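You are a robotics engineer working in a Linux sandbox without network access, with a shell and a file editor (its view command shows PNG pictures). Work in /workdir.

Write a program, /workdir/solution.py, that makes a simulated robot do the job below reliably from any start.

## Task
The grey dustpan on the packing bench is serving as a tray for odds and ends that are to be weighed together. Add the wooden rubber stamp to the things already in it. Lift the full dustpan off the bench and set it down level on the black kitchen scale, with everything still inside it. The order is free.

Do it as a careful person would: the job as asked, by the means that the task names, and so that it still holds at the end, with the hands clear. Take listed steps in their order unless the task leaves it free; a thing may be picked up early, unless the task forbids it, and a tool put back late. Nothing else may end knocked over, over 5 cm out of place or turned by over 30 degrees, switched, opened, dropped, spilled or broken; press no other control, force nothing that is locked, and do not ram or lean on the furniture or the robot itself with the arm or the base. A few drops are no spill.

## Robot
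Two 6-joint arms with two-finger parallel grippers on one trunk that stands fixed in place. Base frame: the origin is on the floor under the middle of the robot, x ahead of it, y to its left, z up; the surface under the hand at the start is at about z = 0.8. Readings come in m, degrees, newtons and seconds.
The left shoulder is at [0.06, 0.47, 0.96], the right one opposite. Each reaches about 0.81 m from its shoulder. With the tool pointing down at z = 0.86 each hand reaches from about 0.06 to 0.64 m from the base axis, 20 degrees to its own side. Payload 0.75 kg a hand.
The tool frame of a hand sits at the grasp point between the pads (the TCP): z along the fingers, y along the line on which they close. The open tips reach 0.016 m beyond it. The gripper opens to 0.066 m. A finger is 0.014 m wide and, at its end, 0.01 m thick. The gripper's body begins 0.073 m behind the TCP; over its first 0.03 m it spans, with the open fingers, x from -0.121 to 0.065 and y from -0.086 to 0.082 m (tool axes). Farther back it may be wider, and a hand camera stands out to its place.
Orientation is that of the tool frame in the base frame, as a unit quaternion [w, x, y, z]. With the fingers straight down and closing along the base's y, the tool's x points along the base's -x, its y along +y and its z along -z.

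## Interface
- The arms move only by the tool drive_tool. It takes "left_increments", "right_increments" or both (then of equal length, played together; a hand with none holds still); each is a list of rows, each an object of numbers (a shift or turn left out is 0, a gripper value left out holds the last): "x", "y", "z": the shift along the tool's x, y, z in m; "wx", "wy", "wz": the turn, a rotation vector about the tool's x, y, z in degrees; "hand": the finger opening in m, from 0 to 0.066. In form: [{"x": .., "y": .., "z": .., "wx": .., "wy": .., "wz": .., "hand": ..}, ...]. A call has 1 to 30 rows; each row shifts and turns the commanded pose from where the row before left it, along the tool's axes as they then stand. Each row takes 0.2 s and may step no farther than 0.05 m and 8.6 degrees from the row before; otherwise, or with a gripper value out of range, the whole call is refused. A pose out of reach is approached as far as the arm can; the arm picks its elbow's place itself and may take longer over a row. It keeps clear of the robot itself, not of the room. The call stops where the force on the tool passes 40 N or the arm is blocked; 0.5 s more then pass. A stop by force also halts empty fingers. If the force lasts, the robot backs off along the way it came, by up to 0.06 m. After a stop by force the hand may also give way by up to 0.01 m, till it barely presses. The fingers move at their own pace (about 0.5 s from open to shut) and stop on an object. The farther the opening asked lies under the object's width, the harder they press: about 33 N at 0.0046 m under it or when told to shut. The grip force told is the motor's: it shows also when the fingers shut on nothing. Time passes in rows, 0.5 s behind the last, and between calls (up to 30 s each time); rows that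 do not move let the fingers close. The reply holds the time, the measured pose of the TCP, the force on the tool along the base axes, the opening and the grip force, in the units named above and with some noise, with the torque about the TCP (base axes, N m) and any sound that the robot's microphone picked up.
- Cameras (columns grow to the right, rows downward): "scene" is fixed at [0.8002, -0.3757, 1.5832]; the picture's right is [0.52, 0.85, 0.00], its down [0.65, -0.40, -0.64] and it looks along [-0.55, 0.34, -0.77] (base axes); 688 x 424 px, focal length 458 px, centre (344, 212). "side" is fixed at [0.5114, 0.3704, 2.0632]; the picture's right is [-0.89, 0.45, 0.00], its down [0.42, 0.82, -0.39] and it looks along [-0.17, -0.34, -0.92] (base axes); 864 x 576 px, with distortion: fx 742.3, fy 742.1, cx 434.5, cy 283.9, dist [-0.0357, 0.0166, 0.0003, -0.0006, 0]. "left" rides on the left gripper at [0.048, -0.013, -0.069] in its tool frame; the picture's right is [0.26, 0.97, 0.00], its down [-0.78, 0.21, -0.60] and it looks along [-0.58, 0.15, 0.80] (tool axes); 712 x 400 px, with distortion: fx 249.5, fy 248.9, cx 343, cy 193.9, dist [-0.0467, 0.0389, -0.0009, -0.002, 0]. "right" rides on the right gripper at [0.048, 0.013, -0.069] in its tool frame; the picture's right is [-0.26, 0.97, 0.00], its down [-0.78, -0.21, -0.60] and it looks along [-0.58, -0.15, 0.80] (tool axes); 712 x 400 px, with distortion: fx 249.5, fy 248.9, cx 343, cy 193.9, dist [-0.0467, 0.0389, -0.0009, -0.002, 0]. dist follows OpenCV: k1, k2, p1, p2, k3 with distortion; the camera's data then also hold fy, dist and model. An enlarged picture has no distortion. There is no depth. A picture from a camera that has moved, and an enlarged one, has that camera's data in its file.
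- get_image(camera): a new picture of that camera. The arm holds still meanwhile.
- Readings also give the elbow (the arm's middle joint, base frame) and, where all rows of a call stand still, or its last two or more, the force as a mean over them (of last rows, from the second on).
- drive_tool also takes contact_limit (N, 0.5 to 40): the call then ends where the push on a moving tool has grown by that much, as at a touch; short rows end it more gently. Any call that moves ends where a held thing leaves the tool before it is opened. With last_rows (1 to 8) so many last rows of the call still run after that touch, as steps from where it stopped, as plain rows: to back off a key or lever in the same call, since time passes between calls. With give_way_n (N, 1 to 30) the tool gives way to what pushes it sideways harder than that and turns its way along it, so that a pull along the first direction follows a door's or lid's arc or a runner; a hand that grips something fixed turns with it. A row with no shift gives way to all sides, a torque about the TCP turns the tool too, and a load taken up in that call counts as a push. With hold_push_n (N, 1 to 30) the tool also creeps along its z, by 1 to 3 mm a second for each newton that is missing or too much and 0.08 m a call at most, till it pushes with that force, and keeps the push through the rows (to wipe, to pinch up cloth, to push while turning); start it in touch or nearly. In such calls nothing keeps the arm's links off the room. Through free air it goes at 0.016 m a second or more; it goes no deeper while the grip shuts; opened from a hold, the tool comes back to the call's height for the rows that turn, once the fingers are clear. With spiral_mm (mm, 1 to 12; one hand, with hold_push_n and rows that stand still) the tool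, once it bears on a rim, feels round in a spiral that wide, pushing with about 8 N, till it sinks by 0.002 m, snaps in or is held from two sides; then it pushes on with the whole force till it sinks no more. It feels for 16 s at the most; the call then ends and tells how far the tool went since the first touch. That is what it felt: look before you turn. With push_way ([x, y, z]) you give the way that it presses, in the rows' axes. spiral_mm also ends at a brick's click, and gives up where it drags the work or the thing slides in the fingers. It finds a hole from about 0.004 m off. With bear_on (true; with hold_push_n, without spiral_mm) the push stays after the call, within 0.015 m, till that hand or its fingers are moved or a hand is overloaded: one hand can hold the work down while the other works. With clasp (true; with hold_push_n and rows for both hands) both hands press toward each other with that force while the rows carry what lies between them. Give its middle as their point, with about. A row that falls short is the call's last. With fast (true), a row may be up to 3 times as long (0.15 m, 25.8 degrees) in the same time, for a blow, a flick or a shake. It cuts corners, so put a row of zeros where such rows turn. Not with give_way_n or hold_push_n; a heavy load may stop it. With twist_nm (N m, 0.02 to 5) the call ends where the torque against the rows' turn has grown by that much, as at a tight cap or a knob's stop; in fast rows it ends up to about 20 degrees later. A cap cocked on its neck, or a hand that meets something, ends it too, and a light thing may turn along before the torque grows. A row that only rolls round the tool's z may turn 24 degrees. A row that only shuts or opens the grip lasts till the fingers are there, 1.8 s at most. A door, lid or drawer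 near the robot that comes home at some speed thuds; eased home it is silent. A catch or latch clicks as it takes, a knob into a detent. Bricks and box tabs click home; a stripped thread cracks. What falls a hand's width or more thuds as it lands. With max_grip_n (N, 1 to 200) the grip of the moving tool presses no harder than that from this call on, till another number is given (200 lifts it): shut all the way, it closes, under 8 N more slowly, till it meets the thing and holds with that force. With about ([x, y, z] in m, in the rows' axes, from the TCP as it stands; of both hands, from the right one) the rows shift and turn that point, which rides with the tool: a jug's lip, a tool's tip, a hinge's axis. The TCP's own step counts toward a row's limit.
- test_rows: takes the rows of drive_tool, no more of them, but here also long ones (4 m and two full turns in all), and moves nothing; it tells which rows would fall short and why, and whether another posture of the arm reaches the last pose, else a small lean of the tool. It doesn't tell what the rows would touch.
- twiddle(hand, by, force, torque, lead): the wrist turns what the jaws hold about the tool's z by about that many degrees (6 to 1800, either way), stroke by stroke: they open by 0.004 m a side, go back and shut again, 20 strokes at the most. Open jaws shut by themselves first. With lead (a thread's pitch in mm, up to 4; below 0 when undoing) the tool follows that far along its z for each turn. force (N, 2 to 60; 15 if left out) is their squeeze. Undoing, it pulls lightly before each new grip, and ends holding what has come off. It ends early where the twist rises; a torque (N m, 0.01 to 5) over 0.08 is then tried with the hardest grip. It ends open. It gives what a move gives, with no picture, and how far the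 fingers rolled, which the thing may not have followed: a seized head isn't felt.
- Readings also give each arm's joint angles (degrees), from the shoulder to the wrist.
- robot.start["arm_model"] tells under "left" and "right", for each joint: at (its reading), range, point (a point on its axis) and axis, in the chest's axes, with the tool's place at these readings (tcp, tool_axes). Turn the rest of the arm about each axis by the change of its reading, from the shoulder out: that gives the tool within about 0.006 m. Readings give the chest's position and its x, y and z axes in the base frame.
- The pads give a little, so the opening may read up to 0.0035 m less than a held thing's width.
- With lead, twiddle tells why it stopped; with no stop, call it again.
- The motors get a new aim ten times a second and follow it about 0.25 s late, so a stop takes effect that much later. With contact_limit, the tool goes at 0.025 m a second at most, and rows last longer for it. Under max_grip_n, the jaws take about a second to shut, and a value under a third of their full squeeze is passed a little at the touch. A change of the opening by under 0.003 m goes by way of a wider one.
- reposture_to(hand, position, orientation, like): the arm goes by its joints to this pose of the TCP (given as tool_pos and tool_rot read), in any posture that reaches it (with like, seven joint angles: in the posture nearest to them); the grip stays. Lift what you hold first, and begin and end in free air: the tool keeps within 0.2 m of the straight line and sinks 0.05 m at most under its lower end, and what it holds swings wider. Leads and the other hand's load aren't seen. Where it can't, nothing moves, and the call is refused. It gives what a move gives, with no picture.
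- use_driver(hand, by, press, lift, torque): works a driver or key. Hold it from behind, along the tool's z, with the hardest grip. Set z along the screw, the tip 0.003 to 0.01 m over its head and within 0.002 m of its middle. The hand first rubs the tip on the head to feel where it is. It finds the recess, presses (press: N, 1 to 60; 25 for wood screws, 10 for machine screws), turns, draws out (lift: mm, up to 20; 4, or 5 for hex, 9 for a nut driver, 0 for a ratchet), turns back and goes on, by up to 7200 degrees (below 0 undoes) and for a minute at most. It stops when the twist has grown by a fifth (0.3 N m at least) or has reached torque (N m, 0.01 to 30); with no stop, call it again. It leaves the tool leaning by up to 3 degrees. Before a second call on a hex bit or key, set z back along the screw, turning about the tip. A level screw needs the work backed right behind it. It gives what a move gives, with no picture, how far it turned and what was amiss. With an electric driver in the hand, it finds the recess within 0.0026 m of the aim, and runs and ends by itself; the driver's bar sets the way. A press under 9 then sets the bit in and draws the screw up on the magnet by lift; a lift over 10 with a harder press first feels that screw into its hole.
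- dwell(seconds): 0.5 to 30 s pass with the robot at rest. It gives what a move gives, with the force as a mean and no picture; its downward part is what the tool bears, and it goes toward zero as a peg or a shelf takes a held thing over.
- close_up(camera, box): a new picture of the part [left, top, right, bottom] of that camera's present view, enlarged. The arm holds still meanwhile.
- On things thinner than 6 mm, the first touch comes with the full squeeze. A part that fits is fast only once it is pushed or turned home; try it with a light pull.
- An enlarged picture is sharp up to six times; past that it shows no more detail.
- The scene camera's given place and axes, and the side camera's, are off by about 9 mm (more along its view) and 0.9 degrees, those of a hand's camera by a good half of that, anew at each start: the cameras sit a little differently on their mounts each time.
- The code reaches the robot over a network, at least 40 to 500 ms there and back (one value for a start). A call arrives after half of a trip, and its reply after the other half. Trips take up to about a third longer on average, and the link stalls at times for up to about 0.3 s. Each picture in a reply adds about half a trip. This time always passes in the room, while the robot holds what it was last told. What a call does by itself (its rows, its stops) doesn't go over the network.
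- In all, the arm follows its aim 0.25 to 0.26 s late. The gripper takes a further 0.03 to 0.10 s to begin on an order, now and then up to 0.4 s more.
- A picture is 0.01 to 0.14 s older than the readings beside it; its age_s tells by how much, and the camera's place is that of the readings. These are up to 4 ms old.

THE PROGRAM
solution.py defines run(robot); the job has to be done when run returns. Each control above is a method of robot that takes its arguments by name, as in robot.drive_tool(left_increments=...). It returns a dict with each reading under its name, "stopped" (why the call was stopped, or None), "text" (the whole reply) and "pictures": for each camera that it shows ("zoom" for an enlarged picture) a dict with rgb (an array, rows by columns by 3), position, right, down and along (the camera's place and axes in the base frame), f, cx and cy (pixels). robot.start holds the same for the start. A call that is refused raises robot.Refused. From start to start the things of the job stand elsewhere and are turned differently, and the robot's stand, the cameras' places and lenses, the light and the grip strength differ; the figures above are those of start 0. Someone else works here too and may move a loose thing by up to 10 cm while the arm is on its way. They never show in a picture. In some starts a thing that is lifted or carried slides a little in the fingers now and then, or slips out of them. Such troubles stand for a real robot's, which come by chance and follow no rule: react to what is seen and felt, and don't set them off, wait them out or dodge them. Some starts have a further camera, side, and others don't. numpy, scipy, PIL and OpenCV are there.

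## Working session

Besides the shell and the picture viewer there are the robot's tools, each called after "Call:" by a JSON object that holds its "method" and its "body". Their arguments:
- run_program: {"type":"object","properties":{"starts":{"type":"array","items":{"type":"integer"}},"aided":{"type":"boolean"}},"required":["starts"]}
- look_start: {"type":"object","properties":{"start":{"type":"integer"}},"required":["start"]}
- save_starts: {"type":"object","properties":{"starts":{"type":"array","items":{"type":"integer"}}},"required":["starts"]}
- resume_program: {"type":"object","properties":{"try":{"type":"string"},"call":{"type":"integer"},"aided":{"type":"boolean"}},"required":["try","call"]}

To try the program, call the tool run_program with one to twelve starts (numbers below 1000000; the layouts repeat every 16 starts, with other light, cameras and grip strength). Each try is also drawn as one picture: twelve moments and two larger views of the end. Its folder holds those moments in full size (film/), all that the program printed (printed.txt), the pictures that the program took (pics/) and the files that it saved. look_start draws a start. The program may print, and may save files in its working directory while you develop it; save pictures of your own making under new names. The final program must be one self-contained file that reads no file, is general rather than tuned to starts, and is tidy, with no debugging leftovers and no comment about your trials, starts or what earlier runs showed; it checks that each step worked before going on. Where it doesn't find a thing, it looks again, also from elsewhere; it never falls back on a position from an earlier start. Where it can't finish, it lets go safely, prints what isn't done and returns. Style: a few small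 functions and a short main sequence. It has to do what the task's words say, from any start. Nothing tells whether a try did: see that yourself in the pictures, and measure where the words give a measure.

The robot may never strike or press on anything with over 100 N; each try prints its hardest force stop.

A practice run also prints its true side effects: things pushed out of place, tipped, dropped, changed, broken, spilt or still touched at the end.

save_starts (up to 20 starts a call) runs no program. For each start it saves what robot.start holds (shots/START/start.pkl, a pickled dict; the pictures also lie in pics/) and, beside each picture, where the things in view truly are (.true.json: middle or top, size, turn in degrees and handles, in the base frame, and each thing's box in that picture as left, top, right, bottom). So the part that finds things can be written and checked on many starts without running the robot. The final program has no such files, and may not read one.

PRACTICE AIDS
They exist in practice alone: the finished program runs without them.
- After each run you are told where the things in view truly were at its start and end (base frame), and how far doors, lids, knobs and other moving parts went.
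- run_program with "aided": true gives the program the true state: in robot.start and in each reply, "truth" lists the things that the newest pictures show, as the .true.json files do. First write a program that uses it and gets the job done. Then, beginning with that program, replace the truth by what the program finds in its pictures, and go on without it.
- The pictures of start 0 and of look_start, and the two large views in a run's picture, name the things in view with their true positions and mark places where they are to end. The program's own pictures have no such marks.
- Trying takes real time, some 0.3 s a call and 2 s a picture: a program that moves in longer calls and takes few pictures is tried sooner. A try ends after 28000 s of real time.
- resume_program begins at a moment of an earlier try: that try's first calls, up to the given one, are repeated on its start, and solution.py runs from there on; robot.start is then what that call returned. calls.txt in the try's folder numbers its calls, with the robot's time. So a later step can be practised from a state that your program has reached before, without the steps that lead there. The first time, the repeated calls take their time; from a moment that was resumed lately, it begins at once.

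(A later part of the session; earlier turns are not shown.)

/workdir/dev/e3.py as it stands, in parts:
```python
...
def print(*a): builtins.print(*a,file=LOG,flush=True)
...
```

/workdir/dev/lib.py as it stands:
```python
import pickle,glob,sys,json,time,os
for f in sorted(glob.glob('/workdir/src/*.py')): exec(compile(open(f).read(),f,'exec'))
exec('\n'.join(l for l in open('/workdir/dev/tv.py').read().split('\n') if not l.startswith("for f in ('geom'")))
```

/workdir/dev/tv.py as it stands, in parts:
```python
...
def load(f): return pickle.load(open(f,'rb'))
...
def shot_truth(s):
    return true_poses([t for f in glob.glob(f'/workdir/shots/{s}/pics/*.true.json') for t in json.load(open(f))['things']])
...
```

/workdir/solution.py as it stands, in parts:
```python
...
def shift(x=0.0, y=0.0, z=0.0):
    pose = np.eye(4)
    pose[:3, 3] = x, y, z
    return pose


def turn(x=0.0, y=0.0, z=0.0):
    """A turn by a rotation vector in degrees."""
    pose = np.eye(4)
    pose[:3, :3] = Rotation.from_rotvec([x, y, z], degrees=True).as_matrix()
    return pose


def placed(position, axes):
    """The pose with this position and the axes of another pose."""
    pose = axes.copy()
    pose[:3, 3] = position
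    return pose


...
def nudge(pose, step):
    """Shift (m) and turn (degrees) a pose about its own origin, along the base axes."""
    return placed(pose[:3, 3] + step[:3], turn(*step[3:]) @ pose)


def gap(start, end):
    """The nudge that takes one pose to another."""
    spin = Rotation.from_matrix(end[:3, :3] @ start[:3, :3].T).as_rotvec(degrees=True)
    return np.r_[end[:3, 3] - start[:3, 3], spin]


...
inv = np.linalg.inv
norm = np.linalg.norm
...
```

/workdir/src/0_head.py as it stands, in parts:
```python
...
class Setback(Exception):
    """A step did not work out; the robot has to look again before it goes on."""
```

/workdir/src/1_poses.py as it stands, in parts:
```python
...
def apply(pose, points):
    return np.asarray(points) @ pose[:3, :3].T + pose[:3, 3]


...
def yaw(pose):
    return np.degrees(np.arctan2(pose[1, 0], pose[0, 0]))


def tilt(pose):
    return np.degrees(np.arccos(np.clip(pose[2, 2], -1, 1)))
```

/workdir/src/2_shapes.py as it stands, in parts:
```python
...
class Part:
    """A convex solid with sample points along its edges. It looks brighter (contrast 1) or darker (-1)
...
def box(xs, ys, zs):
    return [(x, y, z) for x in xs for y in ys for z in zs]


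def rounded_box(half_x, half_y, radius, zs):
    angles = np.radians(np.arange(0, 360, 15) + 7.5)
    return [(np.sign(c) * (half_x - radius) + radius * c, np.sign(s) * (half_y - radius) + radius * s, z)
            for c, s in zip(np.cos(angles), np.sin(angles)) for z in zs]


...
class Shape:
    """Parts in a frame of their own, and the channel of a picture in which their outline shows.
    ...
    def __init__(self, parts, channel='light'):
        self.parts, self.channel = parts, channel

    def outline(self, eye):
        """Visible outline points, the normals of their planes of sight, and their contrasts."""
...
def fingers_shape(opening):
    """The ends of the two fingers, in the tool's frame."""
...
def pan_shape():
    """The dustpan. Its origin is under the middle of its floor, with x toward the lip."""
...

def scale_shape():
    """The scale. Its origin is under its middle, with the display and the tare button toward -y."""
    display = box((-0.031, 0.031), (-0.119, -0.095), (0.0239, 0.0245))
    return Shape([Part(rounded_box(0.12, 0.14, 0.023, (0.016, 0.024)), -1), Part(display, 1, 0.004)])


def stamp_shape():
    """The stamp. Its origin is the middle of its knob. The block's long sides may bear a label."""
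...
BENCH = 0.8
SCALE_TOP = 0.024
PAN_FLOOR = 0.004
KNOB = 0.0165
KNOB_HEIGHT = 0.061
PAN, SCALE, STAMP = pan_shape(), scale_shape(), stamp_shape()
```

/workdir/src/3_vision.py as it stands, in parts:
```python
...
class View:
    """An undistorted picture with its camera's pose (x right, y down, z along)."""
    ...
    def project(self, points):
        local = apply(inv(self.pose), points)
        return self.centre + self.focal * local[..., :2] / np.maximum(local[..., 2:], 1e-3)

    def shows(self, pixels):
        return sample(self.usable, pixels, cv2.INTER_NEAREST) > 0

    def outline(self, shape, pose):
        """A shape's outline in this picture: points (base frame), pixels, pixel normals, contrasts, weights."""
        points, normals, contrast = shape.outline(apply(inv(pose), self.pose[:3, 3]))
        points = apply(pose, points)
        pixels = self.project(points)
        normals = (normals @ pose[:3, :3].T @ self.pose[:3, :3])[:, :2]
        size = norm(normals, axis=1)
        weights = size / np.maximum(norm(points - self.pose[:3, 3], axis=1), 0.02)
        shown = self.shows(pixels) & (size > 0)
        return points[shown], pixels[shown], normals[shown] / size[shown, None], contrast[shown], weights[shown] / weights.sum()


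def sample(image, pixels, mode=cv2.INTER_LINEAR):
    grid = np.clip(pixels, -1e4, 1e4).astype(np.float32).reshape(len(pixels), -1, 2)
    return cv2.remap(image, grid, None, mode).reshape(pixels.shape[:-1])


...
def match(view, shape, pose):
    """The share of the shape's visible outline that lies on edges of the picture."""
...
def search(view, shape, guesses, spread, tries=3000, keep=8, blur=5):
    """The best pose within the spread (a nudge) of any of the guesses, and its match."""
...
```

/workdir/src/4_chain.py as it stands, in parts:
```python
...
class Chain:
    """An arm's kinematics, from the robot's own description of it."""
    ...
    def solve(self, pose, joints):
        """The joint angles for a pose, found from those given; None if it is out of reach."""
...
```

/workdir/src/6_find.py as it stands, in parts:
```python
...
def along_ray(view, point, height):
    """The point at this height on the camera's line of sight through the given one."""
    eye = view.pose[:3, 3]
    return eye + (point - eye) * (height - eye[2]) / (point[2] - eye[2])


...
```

View /workdir/pics/a.png

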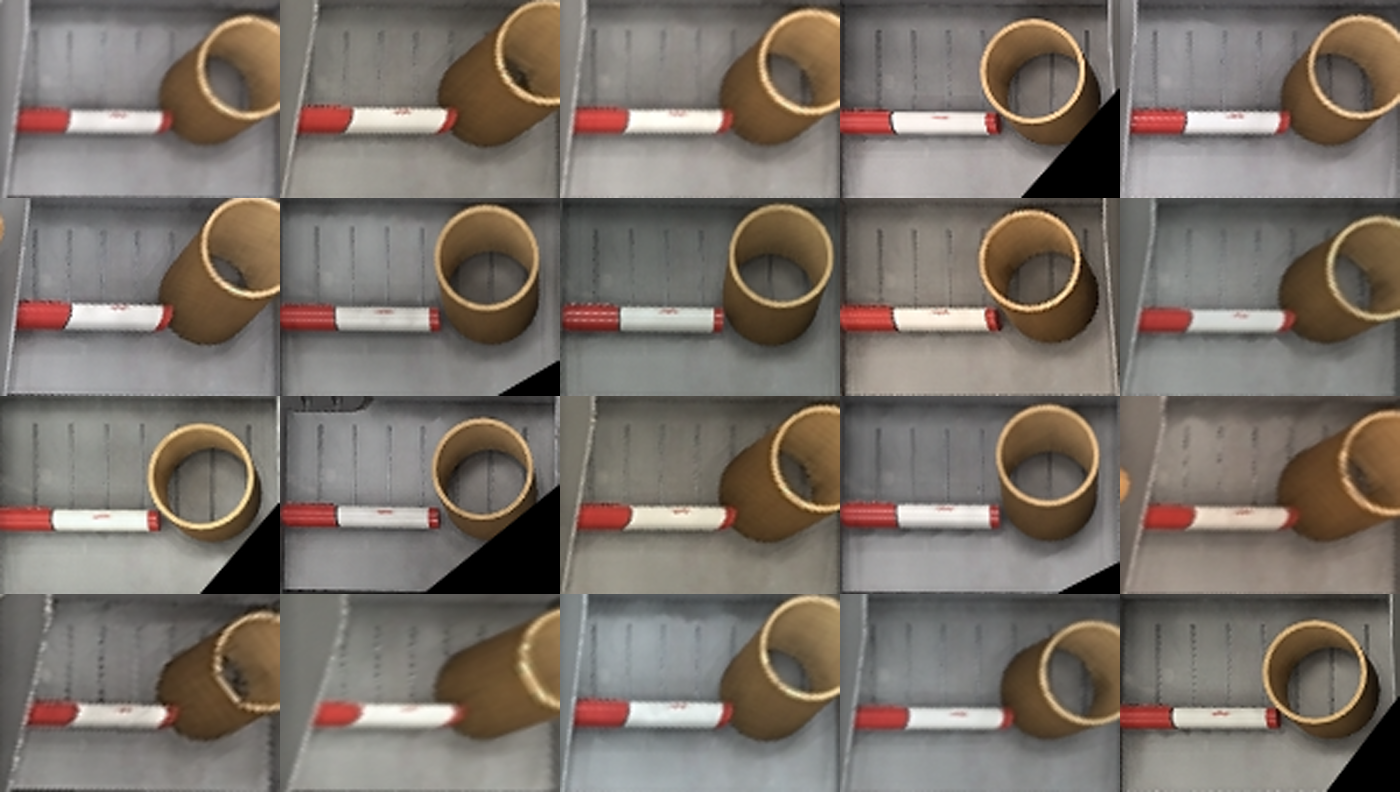

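View /workdir/pics/b.png

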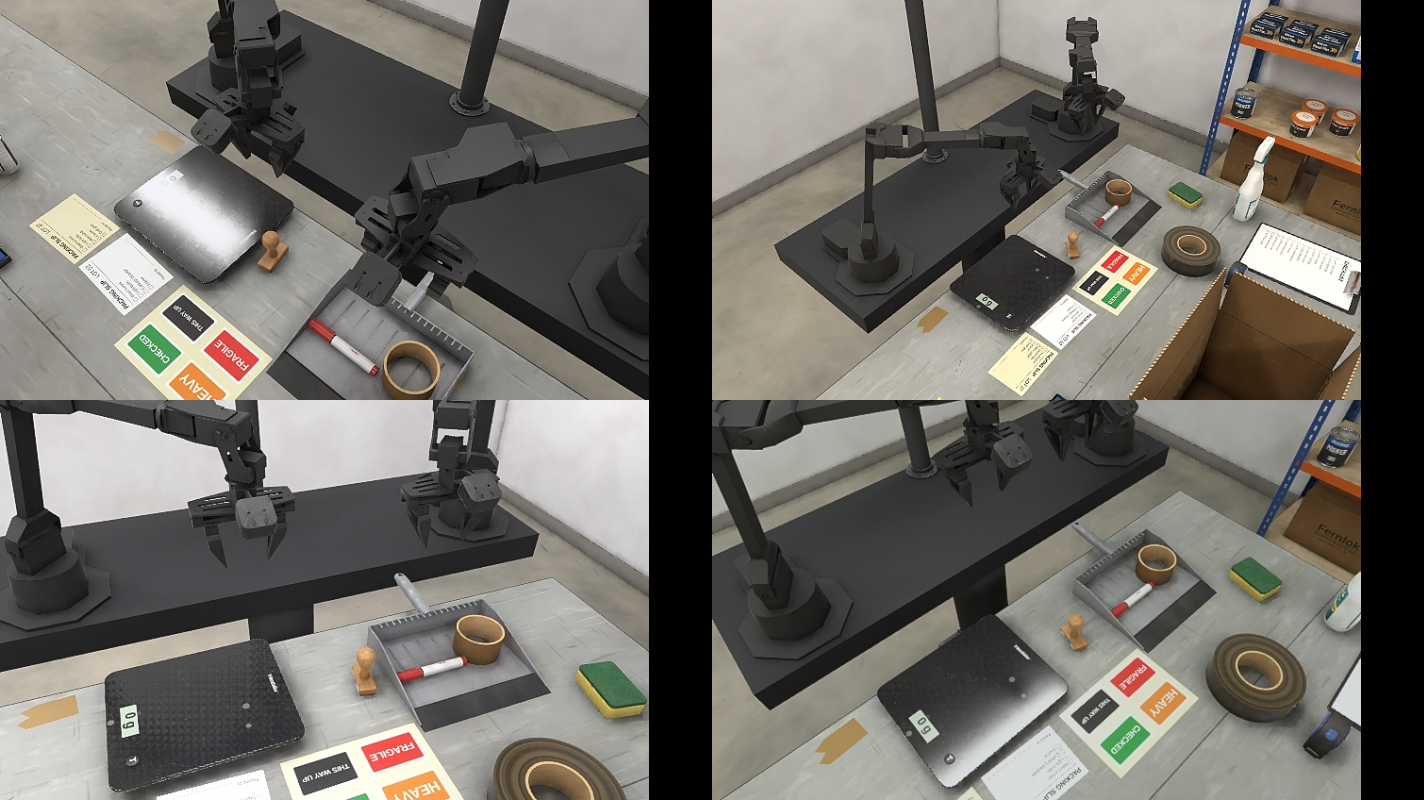

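```bash
cd /workdir && cat > dev/t7.py <<'E'
exec(open('/workdir/dev/lib.py').read())
disp=Part(box((-0.031, 0.031), (-0.119, -0.095), (0.0239, 0.0245)),1,0.004)
D=Shape([disp])
body=Part(rounded_box(0.12, 0.14, 0.023, (0.016, 0.024)), -1)
V={'old':Shape([body,disp]),
   'deep':Shape([Part(rounded_box(0.12, 0.14, 0.023, (0.004, 0.024)), -1),disp]),
   'd3':Shape([Part(rounded_box(0.12, 0.14, 0.023, (0.008, 0.024)), -1),disp,disp,disp])}
ims=[]
for cam in ('scene',):
  for s in range(20):
    st=load(f'shots/{s}/start.pkl'); tp=shot_truth(s)
    if cam not in st['pictures']: continue
    v=View(st['pictures'][cam]); line=f'{s:2d}'
    Pd,md=search(v,D,[tp['scale']]*3,[0.035,0.035,0.001,.1,.1,1],blur=3); c=apply(Pd,[0,-0.107,0.024])
    line+=f' disp {md:.2f} {np.round((c-apply(tp["scale"],[0,-0.107,0.024]))*1e3)[:2]}'
    for k,S in V.items():
        P,m=search(v,S,[tp['scale']]*3,[0.035,0.035,0.004,.4,.4,4])
        e=along_ray(v,apply(P,[0,-0.107,0.024]),0.824)-c
        line+=f' | {k} {m:.2f} {e[0]*1e3:3.0f} {e[1]*1e3:3.0f} z{(P[2,3]-.8)*1e3:3.0f} a{yaw(P):4.1f} t{tilt(P):3.1f} d{match(v,D,P):.2f}'
    print(line,flush=True)
E
export OMP_NUM_THREADS=1 OPENBLAS_NUM_THREADS=1; time python3 dev/t7.py
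```

```text
 0 disp 0.93 [1. 7.] | old 0.82   5  -1 z -7 a-0.3 t0.7 d0.81 | deep 0.84   4  -1 z -7 a-0.7 t0.6 d0.88 | d3 0.84   2  -0 z -5 a-1.3 t0.3 d0.91
 1 disp 0.93 [ 7. -0.] | old 0.78   4  -0 z  2 a-0.9 t0.7 d0.87 | deep 0.82   3  -0 z  1 a-0.7 t0.3 d0.91 | d3 0.83   1  -0 z  1 a-1.2 t0.3 d0.93
 2 disp 0.93 [-12.   8.] | old 0.83   3  -0 z  1 a-0.7 t0.7 d0.91 | deep 0.86   2  -0 z  2 a-0.9 t0.7 d0.91 | d3 0.87   1  -0 z  1 a-0.9 t0.5 d0.93
 3 disp 0.89 [15. -2.] | old 0.79   1   1 z  1 a 0.5 t0.2 d0.89 | deep 0.81   1   1 z  1 a 0.1 t0.3 d0.88 | d3 0.83   1   1 z  2 a 0.3 t0.2 d0.89
 4 disp 0.94 [9. 1.] | old 0.83   3  -0 z -2 a 0.2 t0.5 d0.92 | deep 0.86   3  -0 z -2 a 0.4 t0.3 d0.93 | d3 0.86   2  -0 z -2 a 0.1 t0.2 d0.93
 5 disp 0.93 [ 15. -13.] | old 0.77   6  -0 z -3 a 0.3 t0.8 d0.71 | deep 0.82   7  -0 z -2 a 0.1 t1.1 d0.67 | d3 0.83   2  -0 z -4 a-0.0 t0.5 d0.91
 6 disp 0.92 [-15.  -1.] | old 0.81   3   1 z 12 a-0.1 t0.8 d0.91 | deep 0.83   2   0 z  4 a 0.3 t0.3 d0.92 | d3 0.85   1   0 z  7 a 0.0 t0.5 d0.92
 7 disp 0.93 [  7. -15.] | old 0.82   4   0 z  7 a-1.1 t0.7 d0.90 | deep 0.84   3  -1 z -0 a-0.7 t0.4 d0.92 | d3 0.85   2  -0 z  2 a-1.1 t0.4 d0.93
 8 disp 0.92 [16. 22.] | old 0.82   1   2 z  0 a 0.9 t0.6 d0.92 | deep 0.86   4   0 z -0 a 0.2 t0.6 d0.91 | d3 0.86   2   0 z  1 a-0.6 t0.3 d0.92
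 9 disp 0.93 [-11. -11.] | old 0.76   3  -1 z -1 a-1.6 t0.8 d0.91 | deep 0.79   2  -1 z -4 a-1.3 t0.5 d0.92 | d3 0.80   1  -0 z -3 a-1.7 t0.4 d0.93
10 disp 0.67 [  7. -18.] | old 0.64  -3   2 z 10 a 1.5 t1.1 d0.64 | deep 0.66  -4   2 z  6 a 1.2 t0.8 d0.61 | d3 0.65  -2   1 z  7 a 1.7 t0.7 d0.65
11 disp 0.41 [32. -4.] | old 0.60 -18  17 z  5 a 0.9 t0.6 d0.17 | deep 0.60 -19  17 z  0 a 1.1 t0.5 d0.21 | d3 0.53 -23  17 z -2 a-0.5 t0.5 d0.28
12 disp 0.94 [-16.  12.] | old 0.74   1  -0 z  8 a-1.2 t0.2 d0.94 | deep 0.83   3  -0 z 10 a-1.1 t0.8 d0.93 | d3 0.82   0   0 z  7 a-1.2 t0.1 d0.94
13 disp 0.92 [26.  7.] | old 0.81   4   2 z  3 a-0.3 t0.4 d0.87 | deep 0.83   6   0 z  0 a-0.2 t0.7 d0.74 | d3 0.86   2   1 z -0 a-1.4 t0.1 d0.92
14 disp 0.94 [ 6. -1.] | old 0.75   2  -0 z -1 a-0.1 t0.7 d0.93 | deep 0.78   1  -0 z  0 a-1.1 t0.6 d0.92 | d3 0.80   1   0 z -0 a-0.7 t0.7 d0.93
15 disp 0.94 [  9. -23.] | old 0.70  11  -2 z -6 a-0.8 t1.0 d0.59 | deep 0.71   7  -6 z -3 a-0.1 t0.5 d0.56 | d3 0.74   2  -1 z -1 a-5.0 t0.3 d0.91
16 disp 0.93 [ 8. -1.] | old 0.64   7   0 z -2 a 0.1 t0.9 d0.71 | deep 0.70   3  -2 z -2 a 0.2 t0.7 d0.90 | d3 0.73   1  -1 z -2 a-1.0 t0.6 d0.91
17 disp 0.94 [-5. -9.] | old 0.87  -2  -0 z -3 a-0.1 t1.3 d0.93 | deep 0.85   1  -0 z  1 a-0.5 t0.2 d0.93 | d3 0.86   1  -0 z  1 a-0.7 t0.4 d0.93
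18 disp 0.62 [ 7. 13.] | old 0.58   2  -1 z  3 a 0.7 t0.0 d0.60 | deep 0.63   4  -1 z  9 a-0.2 t0.4 d0.52 | d3 0.59   1  -0 z  0 a 0.5 t0.1 d0.62
19 disp 0.76 [ 7. -5.] | old 0.80  -1   2 z -3 a 1.2 t1.1 d0.75 | deep 0.80   1   1 z  5 a-0.5 t0.3 d0.75 | d3 0.78  -0   1 z  3 a-0.1 t0.4 d0.76
real	0m45.947s
user	0m42.277s
sys	0m3.668s
```

```bash
cd /workdir && python3 - <<'E'
import re
p='src/2_shapes.py'; s=open(p).read()
s=s.replace('''        self.parts, self.channel = parts, channel
''','''        self.parts, self.channel = parts, channel
        self.corners = np.concatenate([part.corners for part in parts])
''')
s=s.replace('''def scale_shape():
    """The scale. Its origin is under its middle, with the display and the tare button toward -y."""
    display = box((-0.031, 0.031), (-0.119, -0.095), (0.0239, 0.0245))
    return Shape([Part(rounded_box(0.12, 0.14, 0.023, (0.016, 0.024)), -1), Part(display, 1, 0.004)])
''','''def scale_shapes():
    """The scale, and its display alone. The origin is under the middle; display and tare button lie toward -y."""
    display = Part(box((-0.031, 0.031), (-0.119, -0.095), (SCALE_TOP, SCALE_TOP + 0.0005)), 1, 0.004)
    return Shape([Part(rounded_box(0.12, 0.14, 0.023, (0.006, SCALE_TOP)), -1), display, display]), Shape([display])
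''')
s=s.replace("PAN, SCALE, STAMP = pan_shape(), scale_shape(), stamp_shape()","PAN, STAMP, (SCALE, DISPLAY) = pan_shape(), stamp_shape(), scale_shapes()")
open(p,'w').write(s)
p='src/3_vision.py'; s=open(p).read()
s=s.replace('''    def outline(self, shape, pose):
''','''    def cover(self, pixels):
        """Leave out the part of the picture that these pixels span."""
        cv2.fillConvexPoly(self.usable, cv2.convexHull(np.clip(pixels, -2e4, 2e4).astype(np.int32)), 0)

    def outline(self, shape, pose):
''')
open(p,'w').write(s)
E
cat > src/5_arm.py <<'E'
DOWN = turn(y=180)
STAND_OFF = 0.09


class Arm:
    """One arm with its gripper and its hand camera."""

    def __init__(self, robot, side):
        self.robot, self.side, self.reply = robot, side, robot.start
        self.chain = chain = Chain(robot.start, side)
        self.shoulder, self.wrist = chain.points[1], apply(inv(chain.tool), chain.points[4])
        self.length = norm(np.diff(chain.points[[1, 2, 4]], axis=0), axis=1).sum()
        self.given_mount = inv(self.pose()) @ View(robot.start['pictures'][side]).pose
        self.mount, self.mount_match = self.given_mount, 0.0
        self.rest = shift(0.24, self.shoulder[1], BENCH + 0.33) @ turn(y=-30) @ DOWN
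        self.rest_joints = chain.solve(self.rest, chain.at)

    def pose(self):
        w, x, y, z = self.reply[self.side + '_tool_rot']
        pose = shift(*self.reply[self.side + '_tool_pos'])
        pose[:3, :3] = Rotation.from_quat([x, y, z, w]).as_matrix()
        return pose

    def opening(self):
        return self.reply[self.side + '_gripper_width']

    def holds(self):
        return self.opening() > 0.008 and self.reply[self.side + '_gripper_force'] > 5

    def twist(self, pose):
        """By how much the hand is turned away from the arm's own direction."""
        outward = pose[:2, 3] - self.shoulder[:2]
        return np.degrees(np.arccos(np.clip(-pose[:2, 0] @ outward / norm(pose[:2, 0]) / norm(outward), -1, 1)))

    def reaches(self, poses):
        """Whether the arm gets to these poses in turn, neither stretched out nor near a joint's limit."""
        if any(norm(apply(pose, self.wrist) - self.shoulder) > self.length - 0.022 for pose in poses):
            return False
        joints = self.rest_joints
        for pose in poses:
            joints = self.chain.solve(pose, joints) if self.twist(pose) < 100 else None
            if joints is None or np.abs(joints[:, None] - self.chain.limits).min() < 10:
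                return False
        return True

    def drive(self, rows, **options):
        for first in range(0, len(rows), 30):
            self.reply = self.robot.drive_tool(**{self.side + '_increments': rows[first:first + 30]}, **options)
            if self.reply['stopped']:
                raise Setback(f"the {self.side} arm was stopped: {self.reply['stopped']}")

    def glide(self, target, pace=0.03):
        """One straight move toward a pose, by about this far a row."""
        pose = self.pose()
        whole = gap(pose, target)
        count = int(max(norm(whole[:3]) / pace, norm(whole[3:]) / (200 * pace))) + 1
        rows = []
        for _ in range(count):
            step = gap(np.eye(4), inv(pose) @ nudge(pose, whole / count))
            rows.append(dict(zip(('x', 'y', 'z', 'wx', 'wy', 'wz'), step.tolist())))
            pose = nudge(pose, whole / count)
        self.drive(rows)

    def move(self, target, pace=0.03, tolerance=0.002):
        """Go to a pose, and make up for what the soft joints leave of the way."""
        for _ in range(5):
            self.glide(target, pace)
            miss = gap(self.pose(), target)
            if norm(miss[:3]) < tolerance and norm(miss[3:]) < 400 * tolerance:
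                return

    def grip(self, opening):
        self.drive([{'hand': opening}])

    def touch_down(self):
        """Sink straight down until what is held bears lightly on what is under it."""
        self.drive([{}] * 20, hold_push_n=1.5, push_way=(-self.pose()[2, :3]).tolist())

    def travel(self, target):
        """Go to a pose by way of the free air over the bench, leaving and arriving along the fingers."""
        here = self.pose()
        height = max(BENCH + 0.17, min(here[2, 3], target[2, 3]))
        for pose in (here, target):
            if pose[2, 3] < height - 0.02:
                self.glide(pose @ shift(z=(height - pose[2, 3]) / min(pose[2, 2], -0.5)), 0.02)
        self.move(target, tolerance=0.006)

    def park(self):
        if norm(gap(self.pose(), self.rest)[:3]) > 0.03:
            self.travel(self.rest)

    def look(self):
        """A picture of the hand camera, placed by where its fingers appear, and with them left out."""
        view = View(self.robot.get_image(camera=self.side)['pictures'][self.side])
        tool = view.pose @ inv(self.given_mount)
        if self.mount_match < 0.85 and not self.holds():
            seen, quality = search(view, fingers_shape(self.opening()), [tool] * 3, [0.012] * 3 + [0.7] * 3, blur=7)
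            if quality > self.mount_match:
                self.mount, self.mount_match = inv(seen) @ view.pose, quality
        view.pose = tool @ self.mount
        corners = np.array([(0.010, -0.002, 0.018), (-0.004, -0.002, 0.018), (0.019, 0.028, -0.03), (-0.02, 0.003, -0.03)])
        for side in (-1, 1):
            tips, roots = view.project(apply(tool, (corners + [0, self.opening() / 2, 0]) * [1, side, 1])).reshape(2, 2, 2)
            view.cover(np.r_[tips, tips + 20 * (roots - tips)])
        return view


E
cat > src/6_find.py <<'E'
# ---------------------------------------------------------------- finding the things on the bench

WORK_AREA = np.array(box((0.2, 0.62), (-0.56, 0.42), (BENCH, BENCH + 0.08)))
FOUND = 0.5


def spread(sideways, up, lean, spin):
    return np.array([sideways, sideways, up, lean, lean, spin])


def close_view(robot, camera, points):
    """An enlarged picture of a fixed camera that takes in these points."""
    whole = View(robot.start['pictures'][camera])
    size = np.array(whole.usable.shape[::-1])
    pixels = whole.project(points)
    low = np.clip(pixels.min(axis=0), 0, size - 60)
    high = np.clip(pixels.max(axis=0), low + 60, size)
    return View(robot.close_up(camera=camera, box=[int(v) for v in (*low, *high)])['pictures']['zoom'])


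def along_ray(view, point, height):
    """The point at this height on the camera's line of sight through the given one."""
    eye = view.pose[:3, 3]
    return eye + (point - eye) * (height - eye[2]) / (point[2] - eye[2])


def at_rest(view, pose, like):
    """A fitted pose with the height and lean of a thing that rests: a picture tells little of how far off it is."""
    return placed(along_ray(view, pose[:3, 3], like[2, 3]), turn(z=gap(like, pose)[5]) @ like)


def bench_grid(yaws):
    return [shift(x, y, BENCH) @ turn(z=a) for x in (0.32, 0.42, 0.52) for y in np.arange(-0.4, 0.31, 0.1) for a in yaws]


def find_scale(view, lean):
    """The scale's pose; its display has to show, since the outline doesn't tell at which end the button is."""
    pose, quality = search(view, SCALE, bench_grid(range(0, 180, 30)), spread(0.05, 0.005 * lean, 0.5 * lean, 15), tries=1000)
    if pose is not None:
        pose, quality = search(view, SCALE, [pose, pose @ turn(z=180)], spread(0.01, 0.003 * lean, 0.3 * lean, 2), tries=1000)
    if quality > FOUND and match(view, DISPLAY, pose) > FOUND:
        return at_rest(view, pose, shift(z=BENCH) @ turn(z=yaw(pose)))


def find_pan(view, lean):
    pose, quality = search(view, PAN, bench_grid((-30, 0, 30)), spread(0.05, 0.012, 1.5 * lean, 15), tries=1500)
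    if pose is not None:
        pose, quality = search(view, PAN, [pose] * 4, spread(0.02, 0.015, 8, 8))
    if quality > FOUND:
        return at_rest(view, pose, shift(z=BENCH) @ turn(z=yaw(pose)))


def wooden_spots(view, cell=0.04):
    """Places on the bench where something of the stamp's colour shows."""
    rows, columns = np.nonzero((view.channels['wood'] > 1) & (view.usable > 0))
    rays = np.c_[(np.c_[columns, rows] - view.centre) / view.focal, np.ones(len(rows))] @ view.pose[:3, :3].T
    depths = (BENCH + 0.03 - view.pose[2, 3]) / np.minimum(rays[:, 2], -0.1)
    spots = view.pose[:3, 3] + rays * depths[:, None]
    areas = (depths / view.focal[0]) ** 2 * np.all((spots > WORK_AREA[0]) & (spots < WORK_AREA[-1]), axis=1)
    owner = np.unique(np.floor(spots[:, :2] / cell), axis=0, return_inverse=True)[1].ravel()
    return [spots[owner == i].mean(axis=0) for i in np.nonzero(np.bincount(owner, areas) > 2.5e-4)[0]]


def stamp_guesses(spot):
    """The ways in which the stamp can rest around a spot: upright, on a long side, or on an end."""
    upright = [shift(*spot[:2], BENCH + KNOB_HEIGHT) @ turn(z=a) for a in range(0, 180, 30)]
    lying = [shift(*spot[:2], BENCH + height) @ turn(z=a) @ fallen @ shift(z=0.03)
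             for height, fallen in ((KNOB, turn(x=90)), (0.024, turn(y=105))) for a in range(0, 360, 30)]
    return upright + lying


def find_stamp(view, lean):
    guesses = [guess for spot in wooden_spots(view) for guess in stamp_guesses(spot)]
    pose, quality = search(view, STAMP, guesses, spread(0.025, 0.01, 2 + 2 * lean, 15), tries=500, keep=16, blur=3)
    if quality > FOUND:
        return at_rest(view, pose, min(guesses, key=lambda guess: norm(gap(guess, pose)[3:])))


class Lookout:
    """Keeps track of the things. All poses are as the scene camera has them, so that they agree with each other."""

    def __init__(self, robot, arms):
        self.robot, self.arms = robot, arms
        self.pan = self.scale = self.stamp = None

    def views(self):
        """Pictures of the bench from one place after another, each with how far its camera may lean from its word."""
        for camera in ('scene', 'side'):
            if camera in self.robot.start['pictures']:
                yield close_view(self.robot, camera, WORK_AREA), 1
        for x, y in itertools.product((0.3, 0.4), (0.28, 0.08)):
            for arm in self.arms:
                arm.travel(shift(x, np.copysign(y, arm.shoulder[1]), BENCH + 0.28) @ DOWN)
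                view = arm.look()
                arm.park()
                yield view, 5

    def view_of(self, shape, pose, margin=0.03):
        points = apply(pose, shape.corners)[:, None] + box(*[(-margin, margin)] * 3)
        return close_view(self.robot, 'scene', points.reshape(-1, 3))

    def follow(self, shape, pose, leeway, resting=True):
        """The pose of a thing that should be near this one; None if it doesn't show there."""
        view = self.view_of(shape, pose, leeway[0] + 0.015)
        if shape is SCALE and self.pan is not None:
            view.cover(view.project(apply(self.pan, PAN.corners)))
        seen, quality = search(view, shape, [pose] * 6, leeway)
        if quality > FOUND:
            return at_rest(view, seen, pose) if resting else seen

    def find(self, name, shape, finder, last, leeway):
        """A thing's pose: where it last was if it still is there, else wherever it shows."""
        pose = None if last is None else self.follow(shape, last, leeway)
        if pose is not None:
            return pose
        for view, lean in self.views():
            pose = finder(view, lean)
            if pose is not None:
                closer = self.follow(shape, pose, leeway)
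                return pose if closer is None else closer
        raise Setback(f'the {name} is nowhere to be seen')

    def survey(self):
        for arm in self.arms:
            arm.park()
        self.pan = self.find('dustpan', PAN, find_pan, self.pan, spread(0.035, 0.012, 2, 8))
        self.scale = self.find('scale', SCALE, find_scale, self.scale, spread(0.035, 0.005, 0.4, 5))
        self.stamp = self.find('stamp', STAMP, find_stamp, self.stamp, spread(0.035, 0.01, 4, 15))

    def stamp_in_pan(self):
        x, y, _ = apply(inv(self.pan) @ self.stamp, [0, 0, -0.04])
        return abs(x) < 0.075 and abs(y) < 0.115

    def pan_on_scale(self):
        miss = gap(self.scale @ WEIGHING_PLACE, self.pan)
        return norm(miss[:2]) < 0.015 and abs(miss[5]) < 6


E
cat > src/7_steps.py <<'E'
# ---------------------------------------------------------------- the steps of the job

WEIGHING_PLACE = shift(-0.012, 0.043, SCALE_TOP)  # off the middle, so that the pan doesn't rest on the tare button
HANDLE = shift(-0.112, 0, 0.044)
STAMP_LIFT = 0.075
PAN_LIFT = 0.05
HAND_BODY = np.array(box(np.linspace(-0.121, 0.065, 7), np.linspace(-0.086, 0.086, 7), [-0.073]))
OPEN_FINGERS = np.array(box([0], (-0.04, 0.04), [0.016]) + box((-0.015, 0.015), (-0.055, 0.055), [-0.03]))


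def plan(arms, pose, grasps, places, allowed=lambda tool: True):
    """The cheapest way for one arm to take a thing and put it down. Grasps and places come as (cost, pose)."""
    options = [(grasp_cost + place_cost + 0.05 * arm.twist(pose @ grasp), arm, grasp, place)
               for (grasp_cost, grasp), arm in itertools.product(grasps, arms) for place_cost, place in places]
    for _, arm, grasp, place in sorted(options, key=lambda option: option[0]):
        ends = pose @ grasp, place @ grasp
        way = [step for end in ends for step in (end @ shift(z=-STAND_OFF), end, shift(z=STAMP_LIFT) @ end)]
        if allowed(ends[1]) and arm.reaches(way):
            return arm, grasp, place
    raise Setback('no arm reaches both the thing and its place')


def take(arm, name, shape, pose, grasp, opening, widths):
    """Close in on a thing by what the hand's camera shows of it, and grip it."""
    aim = pose @ grasp
    arm.grip(opening)
    arm.travel(aim @ shift(z=-STAND_OFF))
    leeways = spread(0.035, 0.025, 7, 9), spread(0.015, 0.015, 4, 4), spread(0.008, 0.008, 3, 3)
    for leeway, distance in zip(leeways, (0.055, 0.03, 0)):
        pose, quality = search(arm.look(), shape, [pose] * 8, leeway)
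        if quality < 0.4:
            raise Setback(f'the {name} is not where it was seen')
        roll = gap(np.eye(4), inv(aim) @ pose @ grasp)[5]
        aim = placed((pose @ grasp)[:3, 3], aim @ turn(z=roll))
        arm.move(aim @ shift(z=-distance), 0.012)
    arm.grip(0)
    if not widths[0] < arm.opening() < widths[1]:
        raise Setback(f'the fingers missed the {name}')


def check_hold(arm, name):
    if not arm.holds():
        raise Setback(f'the {name} slipped out of the fingers')


def set_down(arm, opening):
    """Rest what the hand holds on what is under it, open the fingers and draw them back."""
    if arm.holds():
        arm.touch_down()
    arm.grip(opening)
    arm.glide(arm.pose() @ shift(z=-0.06), 0.012)


def clear_of(pan, points):
    """Whether these points of the hand stay above the pan with its load, and above the bench."""
    x, y, z = apply(inv(pan), points).T
    return np.all(z > np.where((np.abs(x + 0.04) < 0.18) & (np.abs(y) < 0.13), 0.056, 0.002))


def stamp_grasps(stamp, pan):
    """Ways to grip the knob from above. The farther the hand leans, the more it costs."""
    axis = stamp[:3, 2]
    if axis[2] > 0.7:
        leans = itertools.product(range(-180, 180, 15), [0], range(0, 46, 5))
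    else:
        along = np.degrees(np.arctan2(axis[1], axis[0]))
        leans = itertools.product((along, along + 180), range(-30, 31, 10), range(-30, 41, 10))
    knob = shift(*stamp[:2, 3], max(stamp[2, 3], BENCH + 0.023))
    tools = [knob @ turn(z=heading) @ turn(x=roll) @ turn(y=-pitch) @ DOWN for heading, roll, pitch in leans]
    return [(tilt(tool @ DOWN), inv(stamp) @ tool) for tool in tools if clear_of(pan, apply(tool, np.r_[HAND_BODY, OPEN_FINGERS]))]


def room_in_pan(view, pan, cell=0.002):
    """Points of the pan's floor (in its frame), and how far each is from the walls and from what lies there."""
    floor = np.stack(np.meshgrid(np.arange(-0.064, 0.072, cell), np.arange(-0.12, 0.12, cell), PAN_FLOOR + 0.004), -1)[:, :, 0]
    colours = np.log(sample_colours(view, apply(pan, floor)) + 12)
    warm, light = colours[..., 0] - colours[..., 2], colours.mean(axis=2)
    taken = (np.abs(warm - np.median(warm)) > 0.2) | (cv2.morphologyEx(light, cv2.MORPH_TOPHAT, np.ones((19, 19))) > 0.22)
    free = 1 - cv2.morphologyEx(taken.astype(np.uint8), cv2.MORPH_OPEN, np.ones((4, 4)))
    return floor, cell * cv2.distanceTransform(np.pad(free, 1), cv2.DIST_L2, 5)[1:-1, 1:-1]


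def sample_colours(view, points):
    pixels = view.project(points)
    return np.stack([sample(view.rgb[..., i].astype(np.float32), pixels) for i in range(3)], axis=-1)


def stamp_places(view, pan, stamp):
    """The best free place in the pan for each way of turning the stamp. The tighter it is, the more it costs."""
    floor, room = room_in_pan(view, pan)
    cell = floor[0, 1, 0] - floor[0, 0, 0]
    cells = np.stack(np.meshgrid(*map(np.arange, room.shape[::-1])), axis=-1)
    places = []
    for angle in range(-180, 180, 15):
        turned = placed([0, 0, 0], turn(z=angle) @ stamp)
        footprint = apply(turned, STAMP.corners[::25])[:, :2] @ pan[:2, :2] / cell
        crowding = np.mean([np.exp(-sample(room, cells + corner) / 0.008) for corner in footprint], axis=0)
        best = np.unravel_index(crowding.argmin(), room.shape)
        spot = apply(pan, [*floor[best][:2], PAN_FLOOR + stamp[2, 3] - BENCH])
        places.append((300 * crowding[best] + 0.02 * abs(angle), placed(spot, turned)))
    return places


def add_stamp(lookout):
    stamp, pan = lookout.stamp, lookout.pan
    places = stamp_places(lookout.view_of(PAN, pan), pan, stamp)
    arm, grasp, place = plan(lookout.arms, stamp, stamp_grasps(stamp, pan), places, lambda tool: clear_of(pan, apply(tool, HAND_BODY)))
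    take(arm, 'stamp', STAMP, stamp, grasp, 0.066, (0.022, 0.04))
    start = arm.pose()
    end = nudge(start, gap(stamp, place))
    for pose in (shift(z=STAMP_LIFT) @ start, shift(z=STAMP_LIFT) @ end, shift(z=0.015) @ end):
        arm.move(pose, 0.015, 0.003)
        check_hold(arm, 'stamp')
    set_down(arm, 0.06)
    lookout.stamp = place


def pan_grasps():
    """Ways to grip the handle close to the pan, the hand leaning back so that it stays clear of the load."""
    return [(abs(roll) + 0.5 * (pitch - 20), HANDLE @ turn(x=roll) @ turn(y=-pitch) @ DOWN)
            for roll in range(-42, 43, 3) for pitch in (20, 25, 30)]


def carry_pan(lookout):
    pan, goal = lookout.pan, lookout.scale @ WEIGHING_PLACE
    arm, grasp, place = plan(lookout.arms, pan, pan_grasps(), [(0, goal)])
    take(arm, 'dustpan', PAN, pan, grasp, 0.052, (0.015, 0.03))
    way = gap(pan, place) * [1, 1, 0, 0, 0, 1]
    raised = shift(z=PAN_LIFT) @ pan
    route = [shift(z=0.025) @ pan] + [nudge(raised, way * share) for share in (0, 0.33, 0.67, 1)] + [shift(z=0.012) @ place]
    for waypoint in route:
        arm.move(waypoint @ inv(pan) @ arm.pose(), 0.01, 0.004)
        check_hold(arm, 'dustpan')
        seen = lookout.follow(PAN, waypoint, spread(0.02, 0.015, 6, 6), resting=False)
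        pan = waypoint if seen is None else seen
    set_down(arm, 0.052)
    lookout.stamp = place @ inv(lookout.pan) @ lookout.stamp
    lookout.pan = place


def run(robot):
    arms = [Arm(robot, 'right'), Arm(robot, 'left')]
    lookout = Lookout(robot, arms)
    for _ in range(4):
        try:
            lookout.survey()
            if not lookout.stamp_in_pan():
                add_stamp(lookout)
            elif not lookout.pan_on_scale():
                carry_pan(lookout)
            else:
                print('Done: the dustpan is on the scale, with the stamp in it.')
                return
        except Setback as setback:
            print(f'Looking again, since {setback}.')
            for arm in arms:
                if arm.opening() < 0.045:
                    set_down(arm, 0.052)
    print('Not done.')
E
cat > dev/harness.py <<'E'


# ================================================================ DEV HARNESS
import pickle as _pk, time as _time, builtins as _bi, traceback as _tb
np.set_printoptions(precision=3, suppress=True, linewidth=220)
_LOG = None
_FITS = []
_S = dict(truth=[], pic=None, t=0.0, calls=0)
def log(*a):
    _bi.print(f"[{_S['calls']:3d} {_S['t']:5.1f}]", *a, file=_LOG, flush=True)
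def _name(shape):
    return {id(PAN): 'pan', id(SCALE): 'scale', id(STAMP): 'stamp', id(DISPLAY): 'display'}.get(id(shape), 'other')
def _fmt(p):
    if p is None: return 'None'
    return '(%.0f %.0f %.0f | %.1f %.1f %.1f)' % (*(p[:3, 3] * 1e3), *gap(np.eye(4), p)[3:])
def _truth(kind):
    nm = {'pan': 'dustpan', 'scale': 'kitchen scale', 'stamp': 'rubber stamp'}.get(kind)
    out = ''
    for t in _S['truth']:
        if t['name'] == nm:
            if 'top' in t: out += ' top%s' % t['top']
            else: out += ' yaw %s tilt %s z%s' % (t.get('yaw'), t.get('tilt'), t.get('foot_top_z')) + (' h%s' % t['handles'][0] if 'handles' in t else ' c%s' % t.get('centre'))
    return out and ' TRUE' + out
_search = search
def search(view, shape, guesses, spread, *a, **k):
    t = _time.process_time(); pose, q = _search(view, shape, guesses, spread, *a, **k)
    n = _name(shape)
    d = '' if pose is None or len(guesses) > 12 or not len(guesses) else ' d%s' % np.round(gap(guesses[0], pose) * [1e3, 1e3, 1e3, 1, 1, 1], 0).astype(int)
    log(f"  fit {n} {getattr(view,'tag','')} q={q:.2f} {_fmt(pose) if n != 'other' else ''}{d} {_time.process_time() - t:.1f}s{_truth(n)}")
    if n != 'other' or q < 0.6:
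        _FITS.append(dict(shape=n, call=_S['calls'], tag=getattr(view, 'tag', ''), jpg=cv2.imencode('.png', view.rgb)[1], usable=cv2.imencode('.png', view.usable)[1], pose=view.pose, focal=view.focal, centre=view.centre,
                          guess=guesses[0] if len(guesses) else None, spread=np.array(spread), fit=pose, q=q, truth=_S['truth']))
    return pose, q
_vinit = View.__init__
def _vi(self, picture):
    _vinit(self, picture); self.tag = _S['pic']
View.__init__ = _vi
class _Robot:
    def __init__(s, r): s._r = r; s.start = r.start; s.Refused = r.Refused
    def __getattr__(s, n):
        f = getattr(s._r, n)
        def call(**k):
            r = f(**k); _S['calls'] += 1
            _S['t'] = r.get('clock', _S['t'])
            if r.get('pictures'): _S['truth'] = r.get('truth', []); _S['pic'] = k.get('camera')
            if r['stopped']: log('STOPPED', r['stopped'])
            return r
        return call
def _wrap(cls, name, after):
    f = getattr(cls, name)
    def g(self, *a, **k):
        c = _S['calls']; p = self.pose()
        r = f(self, *a, **k); after(self, p, _S['calls'] - c, *a); return r
    setattr(cls, name, g)
def _st(a): return f"w={a.opening():.4f} g={a.reply[a.side+'_gripper_force']} F={a.reply[a.side+'_force']}"
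_wrap(Arm, 'move', lambda a, p, n, t, *r: log(f"{a.side} move {_fmt(t @ DOWN)} n={n} miss={np.round(gap(t, a.pose()) * [1e3,1e3,1e3,1,1,1],1)} {_st(a)}"))
_wrap(Arm, 'grip', lambda a, p, n, w: log(f"{a.side} grip {w} moved={np.round(gap(p, a.pose()) * [1e3,1e3,1e3,1,1,1],1)} {_st(a)}"))
_wrap(Arm, 'touch_down', lambda a, p, n, *r: log(f"{a.side} touch moved={np.round(gap(p, a.pose()) * [1e3,1e3,1e3,1,1,1],1)} {_st(a)} {a.reply['text'][:0]}"))
_plan = plan
def plan(arms, pose, *a, **k):
    t = _time.process_time(); r = _plan(arms, pose, *a, **k)
    log(f"plan {r[0].side} tool {_fmt(pose @ r[1] @ DOWN)} -> {_fmt(r[2] @ r[1] @ DOWN)} place {_fmt(r[2])} {_time.process_time() - t:.1f}s"); return r
def print(*a):
    log('PRINT', *a); _bi.print(*a)
_run = run
def run(robot):
    global _LOG
    _LOG = open('log.txt', 'w'); _S['truth'] = robot.start.get('truth', [])
    try: _run(_Robot(robot))
    except Exception: log(_tb.format_exc()); raise
    finally: _pk.dump(_FITS, open('fits.pkl', 'wb'))
E
cat > build.sh <<'E'
#!/bin/sh
cd /workdir && cat src/*.py > solution.py && if [ "$1" = dev ]; then cat dev/harness.py >> solution.py; fi; python3 -m py_compile solution.py && wc -l solution.py
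E
chmod +x build.sh; ./build.sh dev
cat > dev/t8.py <<'E'
exec(open('/workdir/dev/lib.py').read())
class R: pass
for s in map(int,sys.argv[1:]):
    st=load(f'shots/{s}/start.pkl'); tp=shot_truth(s); r=R(); r.start=st
    arms=[Arm(r,'right'),Arm(r,'left')]
    v=View(st['pictures']['scene']); t=time.time()
    pan=find_pan(v,1); stamp=find_stamp(v,1); scale=find_scale(v,1); t1=time.time()
    places=stamp_places(v,pan,stamp)
    arm,g,pl=plan(arms,stamp,stamp_grasps(stamp,pan),places,lambda tool: clear_of(pan, apply(tool, HAND_BODY)))
    q=inv(pan)@pl; t2=time.time()
    line=f'{s} {t1-t:.0f}s {t2-t1:.0f}s spots {len(wooden_spots(v))} stamp err {gap(tp["stamp"],stamp)[:3]*1e3//1} {arm.side} tilt {tilt(stamp@g@DOWN):.0f} twist {arm.twist(stamp@g):.0f} {arm.twist(pl@g):.0f} at {q[:2,3]} yaw {yaw(q):.0f} costs {min(c for c,_ in places):.0f}..{max(c for c,_ in places):.0f}'
    if scale is None: scale=tp['scale']; line+=' NOSCALE'
    try:
        arm,g,pl=plan(arms,pan,pan_grasps(),[(0,scale@WEIGHING_PLACE)]); line+=f' | pan {arm.side} {gap(DOWN,g)[3:].round()}'
    except Setback as e: line+=str(e)
    print(line,flush=True)
E
export OMP_NUM_THREADS=1 OPENBLAS_NUM_THREADS=1; (python3 dev/t8.py 0 1 2 3 4 5 6 7 > /tmp/a.txt 2>&1 & python3 dev/t8.py 8 9 10 11 12 13 14 15 > /tmp/b.txt 2>&1; wait); cat /tmp/a.txt /tmp/b.txt
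```

```text
846 solution.py
0 15s 1s spots 18 stamp err [2. 0. 0.] right tilt 25 twist 19 15 at [-0.026 -0.048] yaw 75 costs 8..42 | pan right [ 18. -25.  -4.]
1 13s 1s spots 17 stamp err [11. -1.  0.] right tilt 30 twist 26 15 at [-0.026 -0.046] yaw 72 costs 9..48 | pan right [ 24. -20.  -4.]
2 12s 1s spots 13 stamp err [-9.  7.  0.] right tilt 25 twist 13 19 at [-0.026 -0.048] yaw 69 costs 8..43 | pan right [ 12. -20.  -2.]
3 12s 1s spots 13 stamp err [10. -7.  0.] right tilt 35 twist 49 4 at [-0.018 -0.042] yaw 51 costs 61..107 | pan right [ 24. -25.  -5.]
4 15s 1s spots 15 stamp err [ 6. -2.  0.] left tilt 15 twist 5 78 at [-0.024 -0.048] yaw 83 costs 10..39 | pan right [ 42. -19.  -7.]
5 15s 0s spots 16 stamp err [ 15. -16.   0.] left tilt 20 twist 4 26 at [-0.028 -0.028] yaw 18 costs 31..64 | pan right [ 36. -19.  -6.]
6 15s 1s spots 15 stamp err [-16.  -3.   0.] left tilt 30 twist 1 25 at [-0.012 -0.036] yaw 88 costs 44..85 | pan right [ 18. -25.  -4.]
7 15s 1s spots 15 stamp err [  8. -11.   0.] right tilt 30 twist 2 15 at [-0.026 -0.026] yaw 83 costs 13..42 | pan right [ 18. -20.  -3.]
8 12s 1s spots 13 stamp err [ 9. 13.  0.] right tilt 35 twist 27 15 at [-0.016 -0.042] yaw 52 costs 81..121 | pan right [ 24. -20.  -4.]
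9 12s 1s spots 12 stamp err [-11. -17.   0.] right tilt 30 twist 60 18 at [-0.024 -0.048] yaw -104 costs 8..38 | pan right [ 15. -30.  -4.]
10 12s 1s spots 13 stamp err [  3. -13.   0.] right tilt 15 twist 39 28 at [-0.018 -0.044] yaw 92 costs 14..41 | pan right [  3. -20.  -1.]
11 11s 1s spots 11 stamp err [2. 1. 0.] left tilt 20 twist 0 60 at [-0.012 -0.042] yaw 83 costs 39..99 NOSCALE | pan right [ 32. -24.  -7.]
12 14s 1s spots 18 stamp err [-7. 15.  0.] left tilt 30 twist 6 11 at [-0.026 -0.042] yaw 80 costs 7..42 | pan right [ 27. -20.  -5.]
13 15s 1s spots 11 stamp err [21.  3.  0.] right tilt 30 twist 32 14 at [-0.026 -0.044] yaw 84 costs 9..48 | pan right [ 21. -25.  -5.]
14 15s 1s spots 17 stamp err [ 1. -1.  0.] right tilt 15 twist 11 1 at [-0.026 -0.084] yaw 17 costs 31..58 | pan right [ 18. -20.  -3.]
15 15s 1s spots 15 stamp err [ 12. -34.   0.] right tilt 25 twist 44 14 at [-0.028 -0.068] yaw -84 costs 13..50 | pan right [ 24. -20.  -4.]
```

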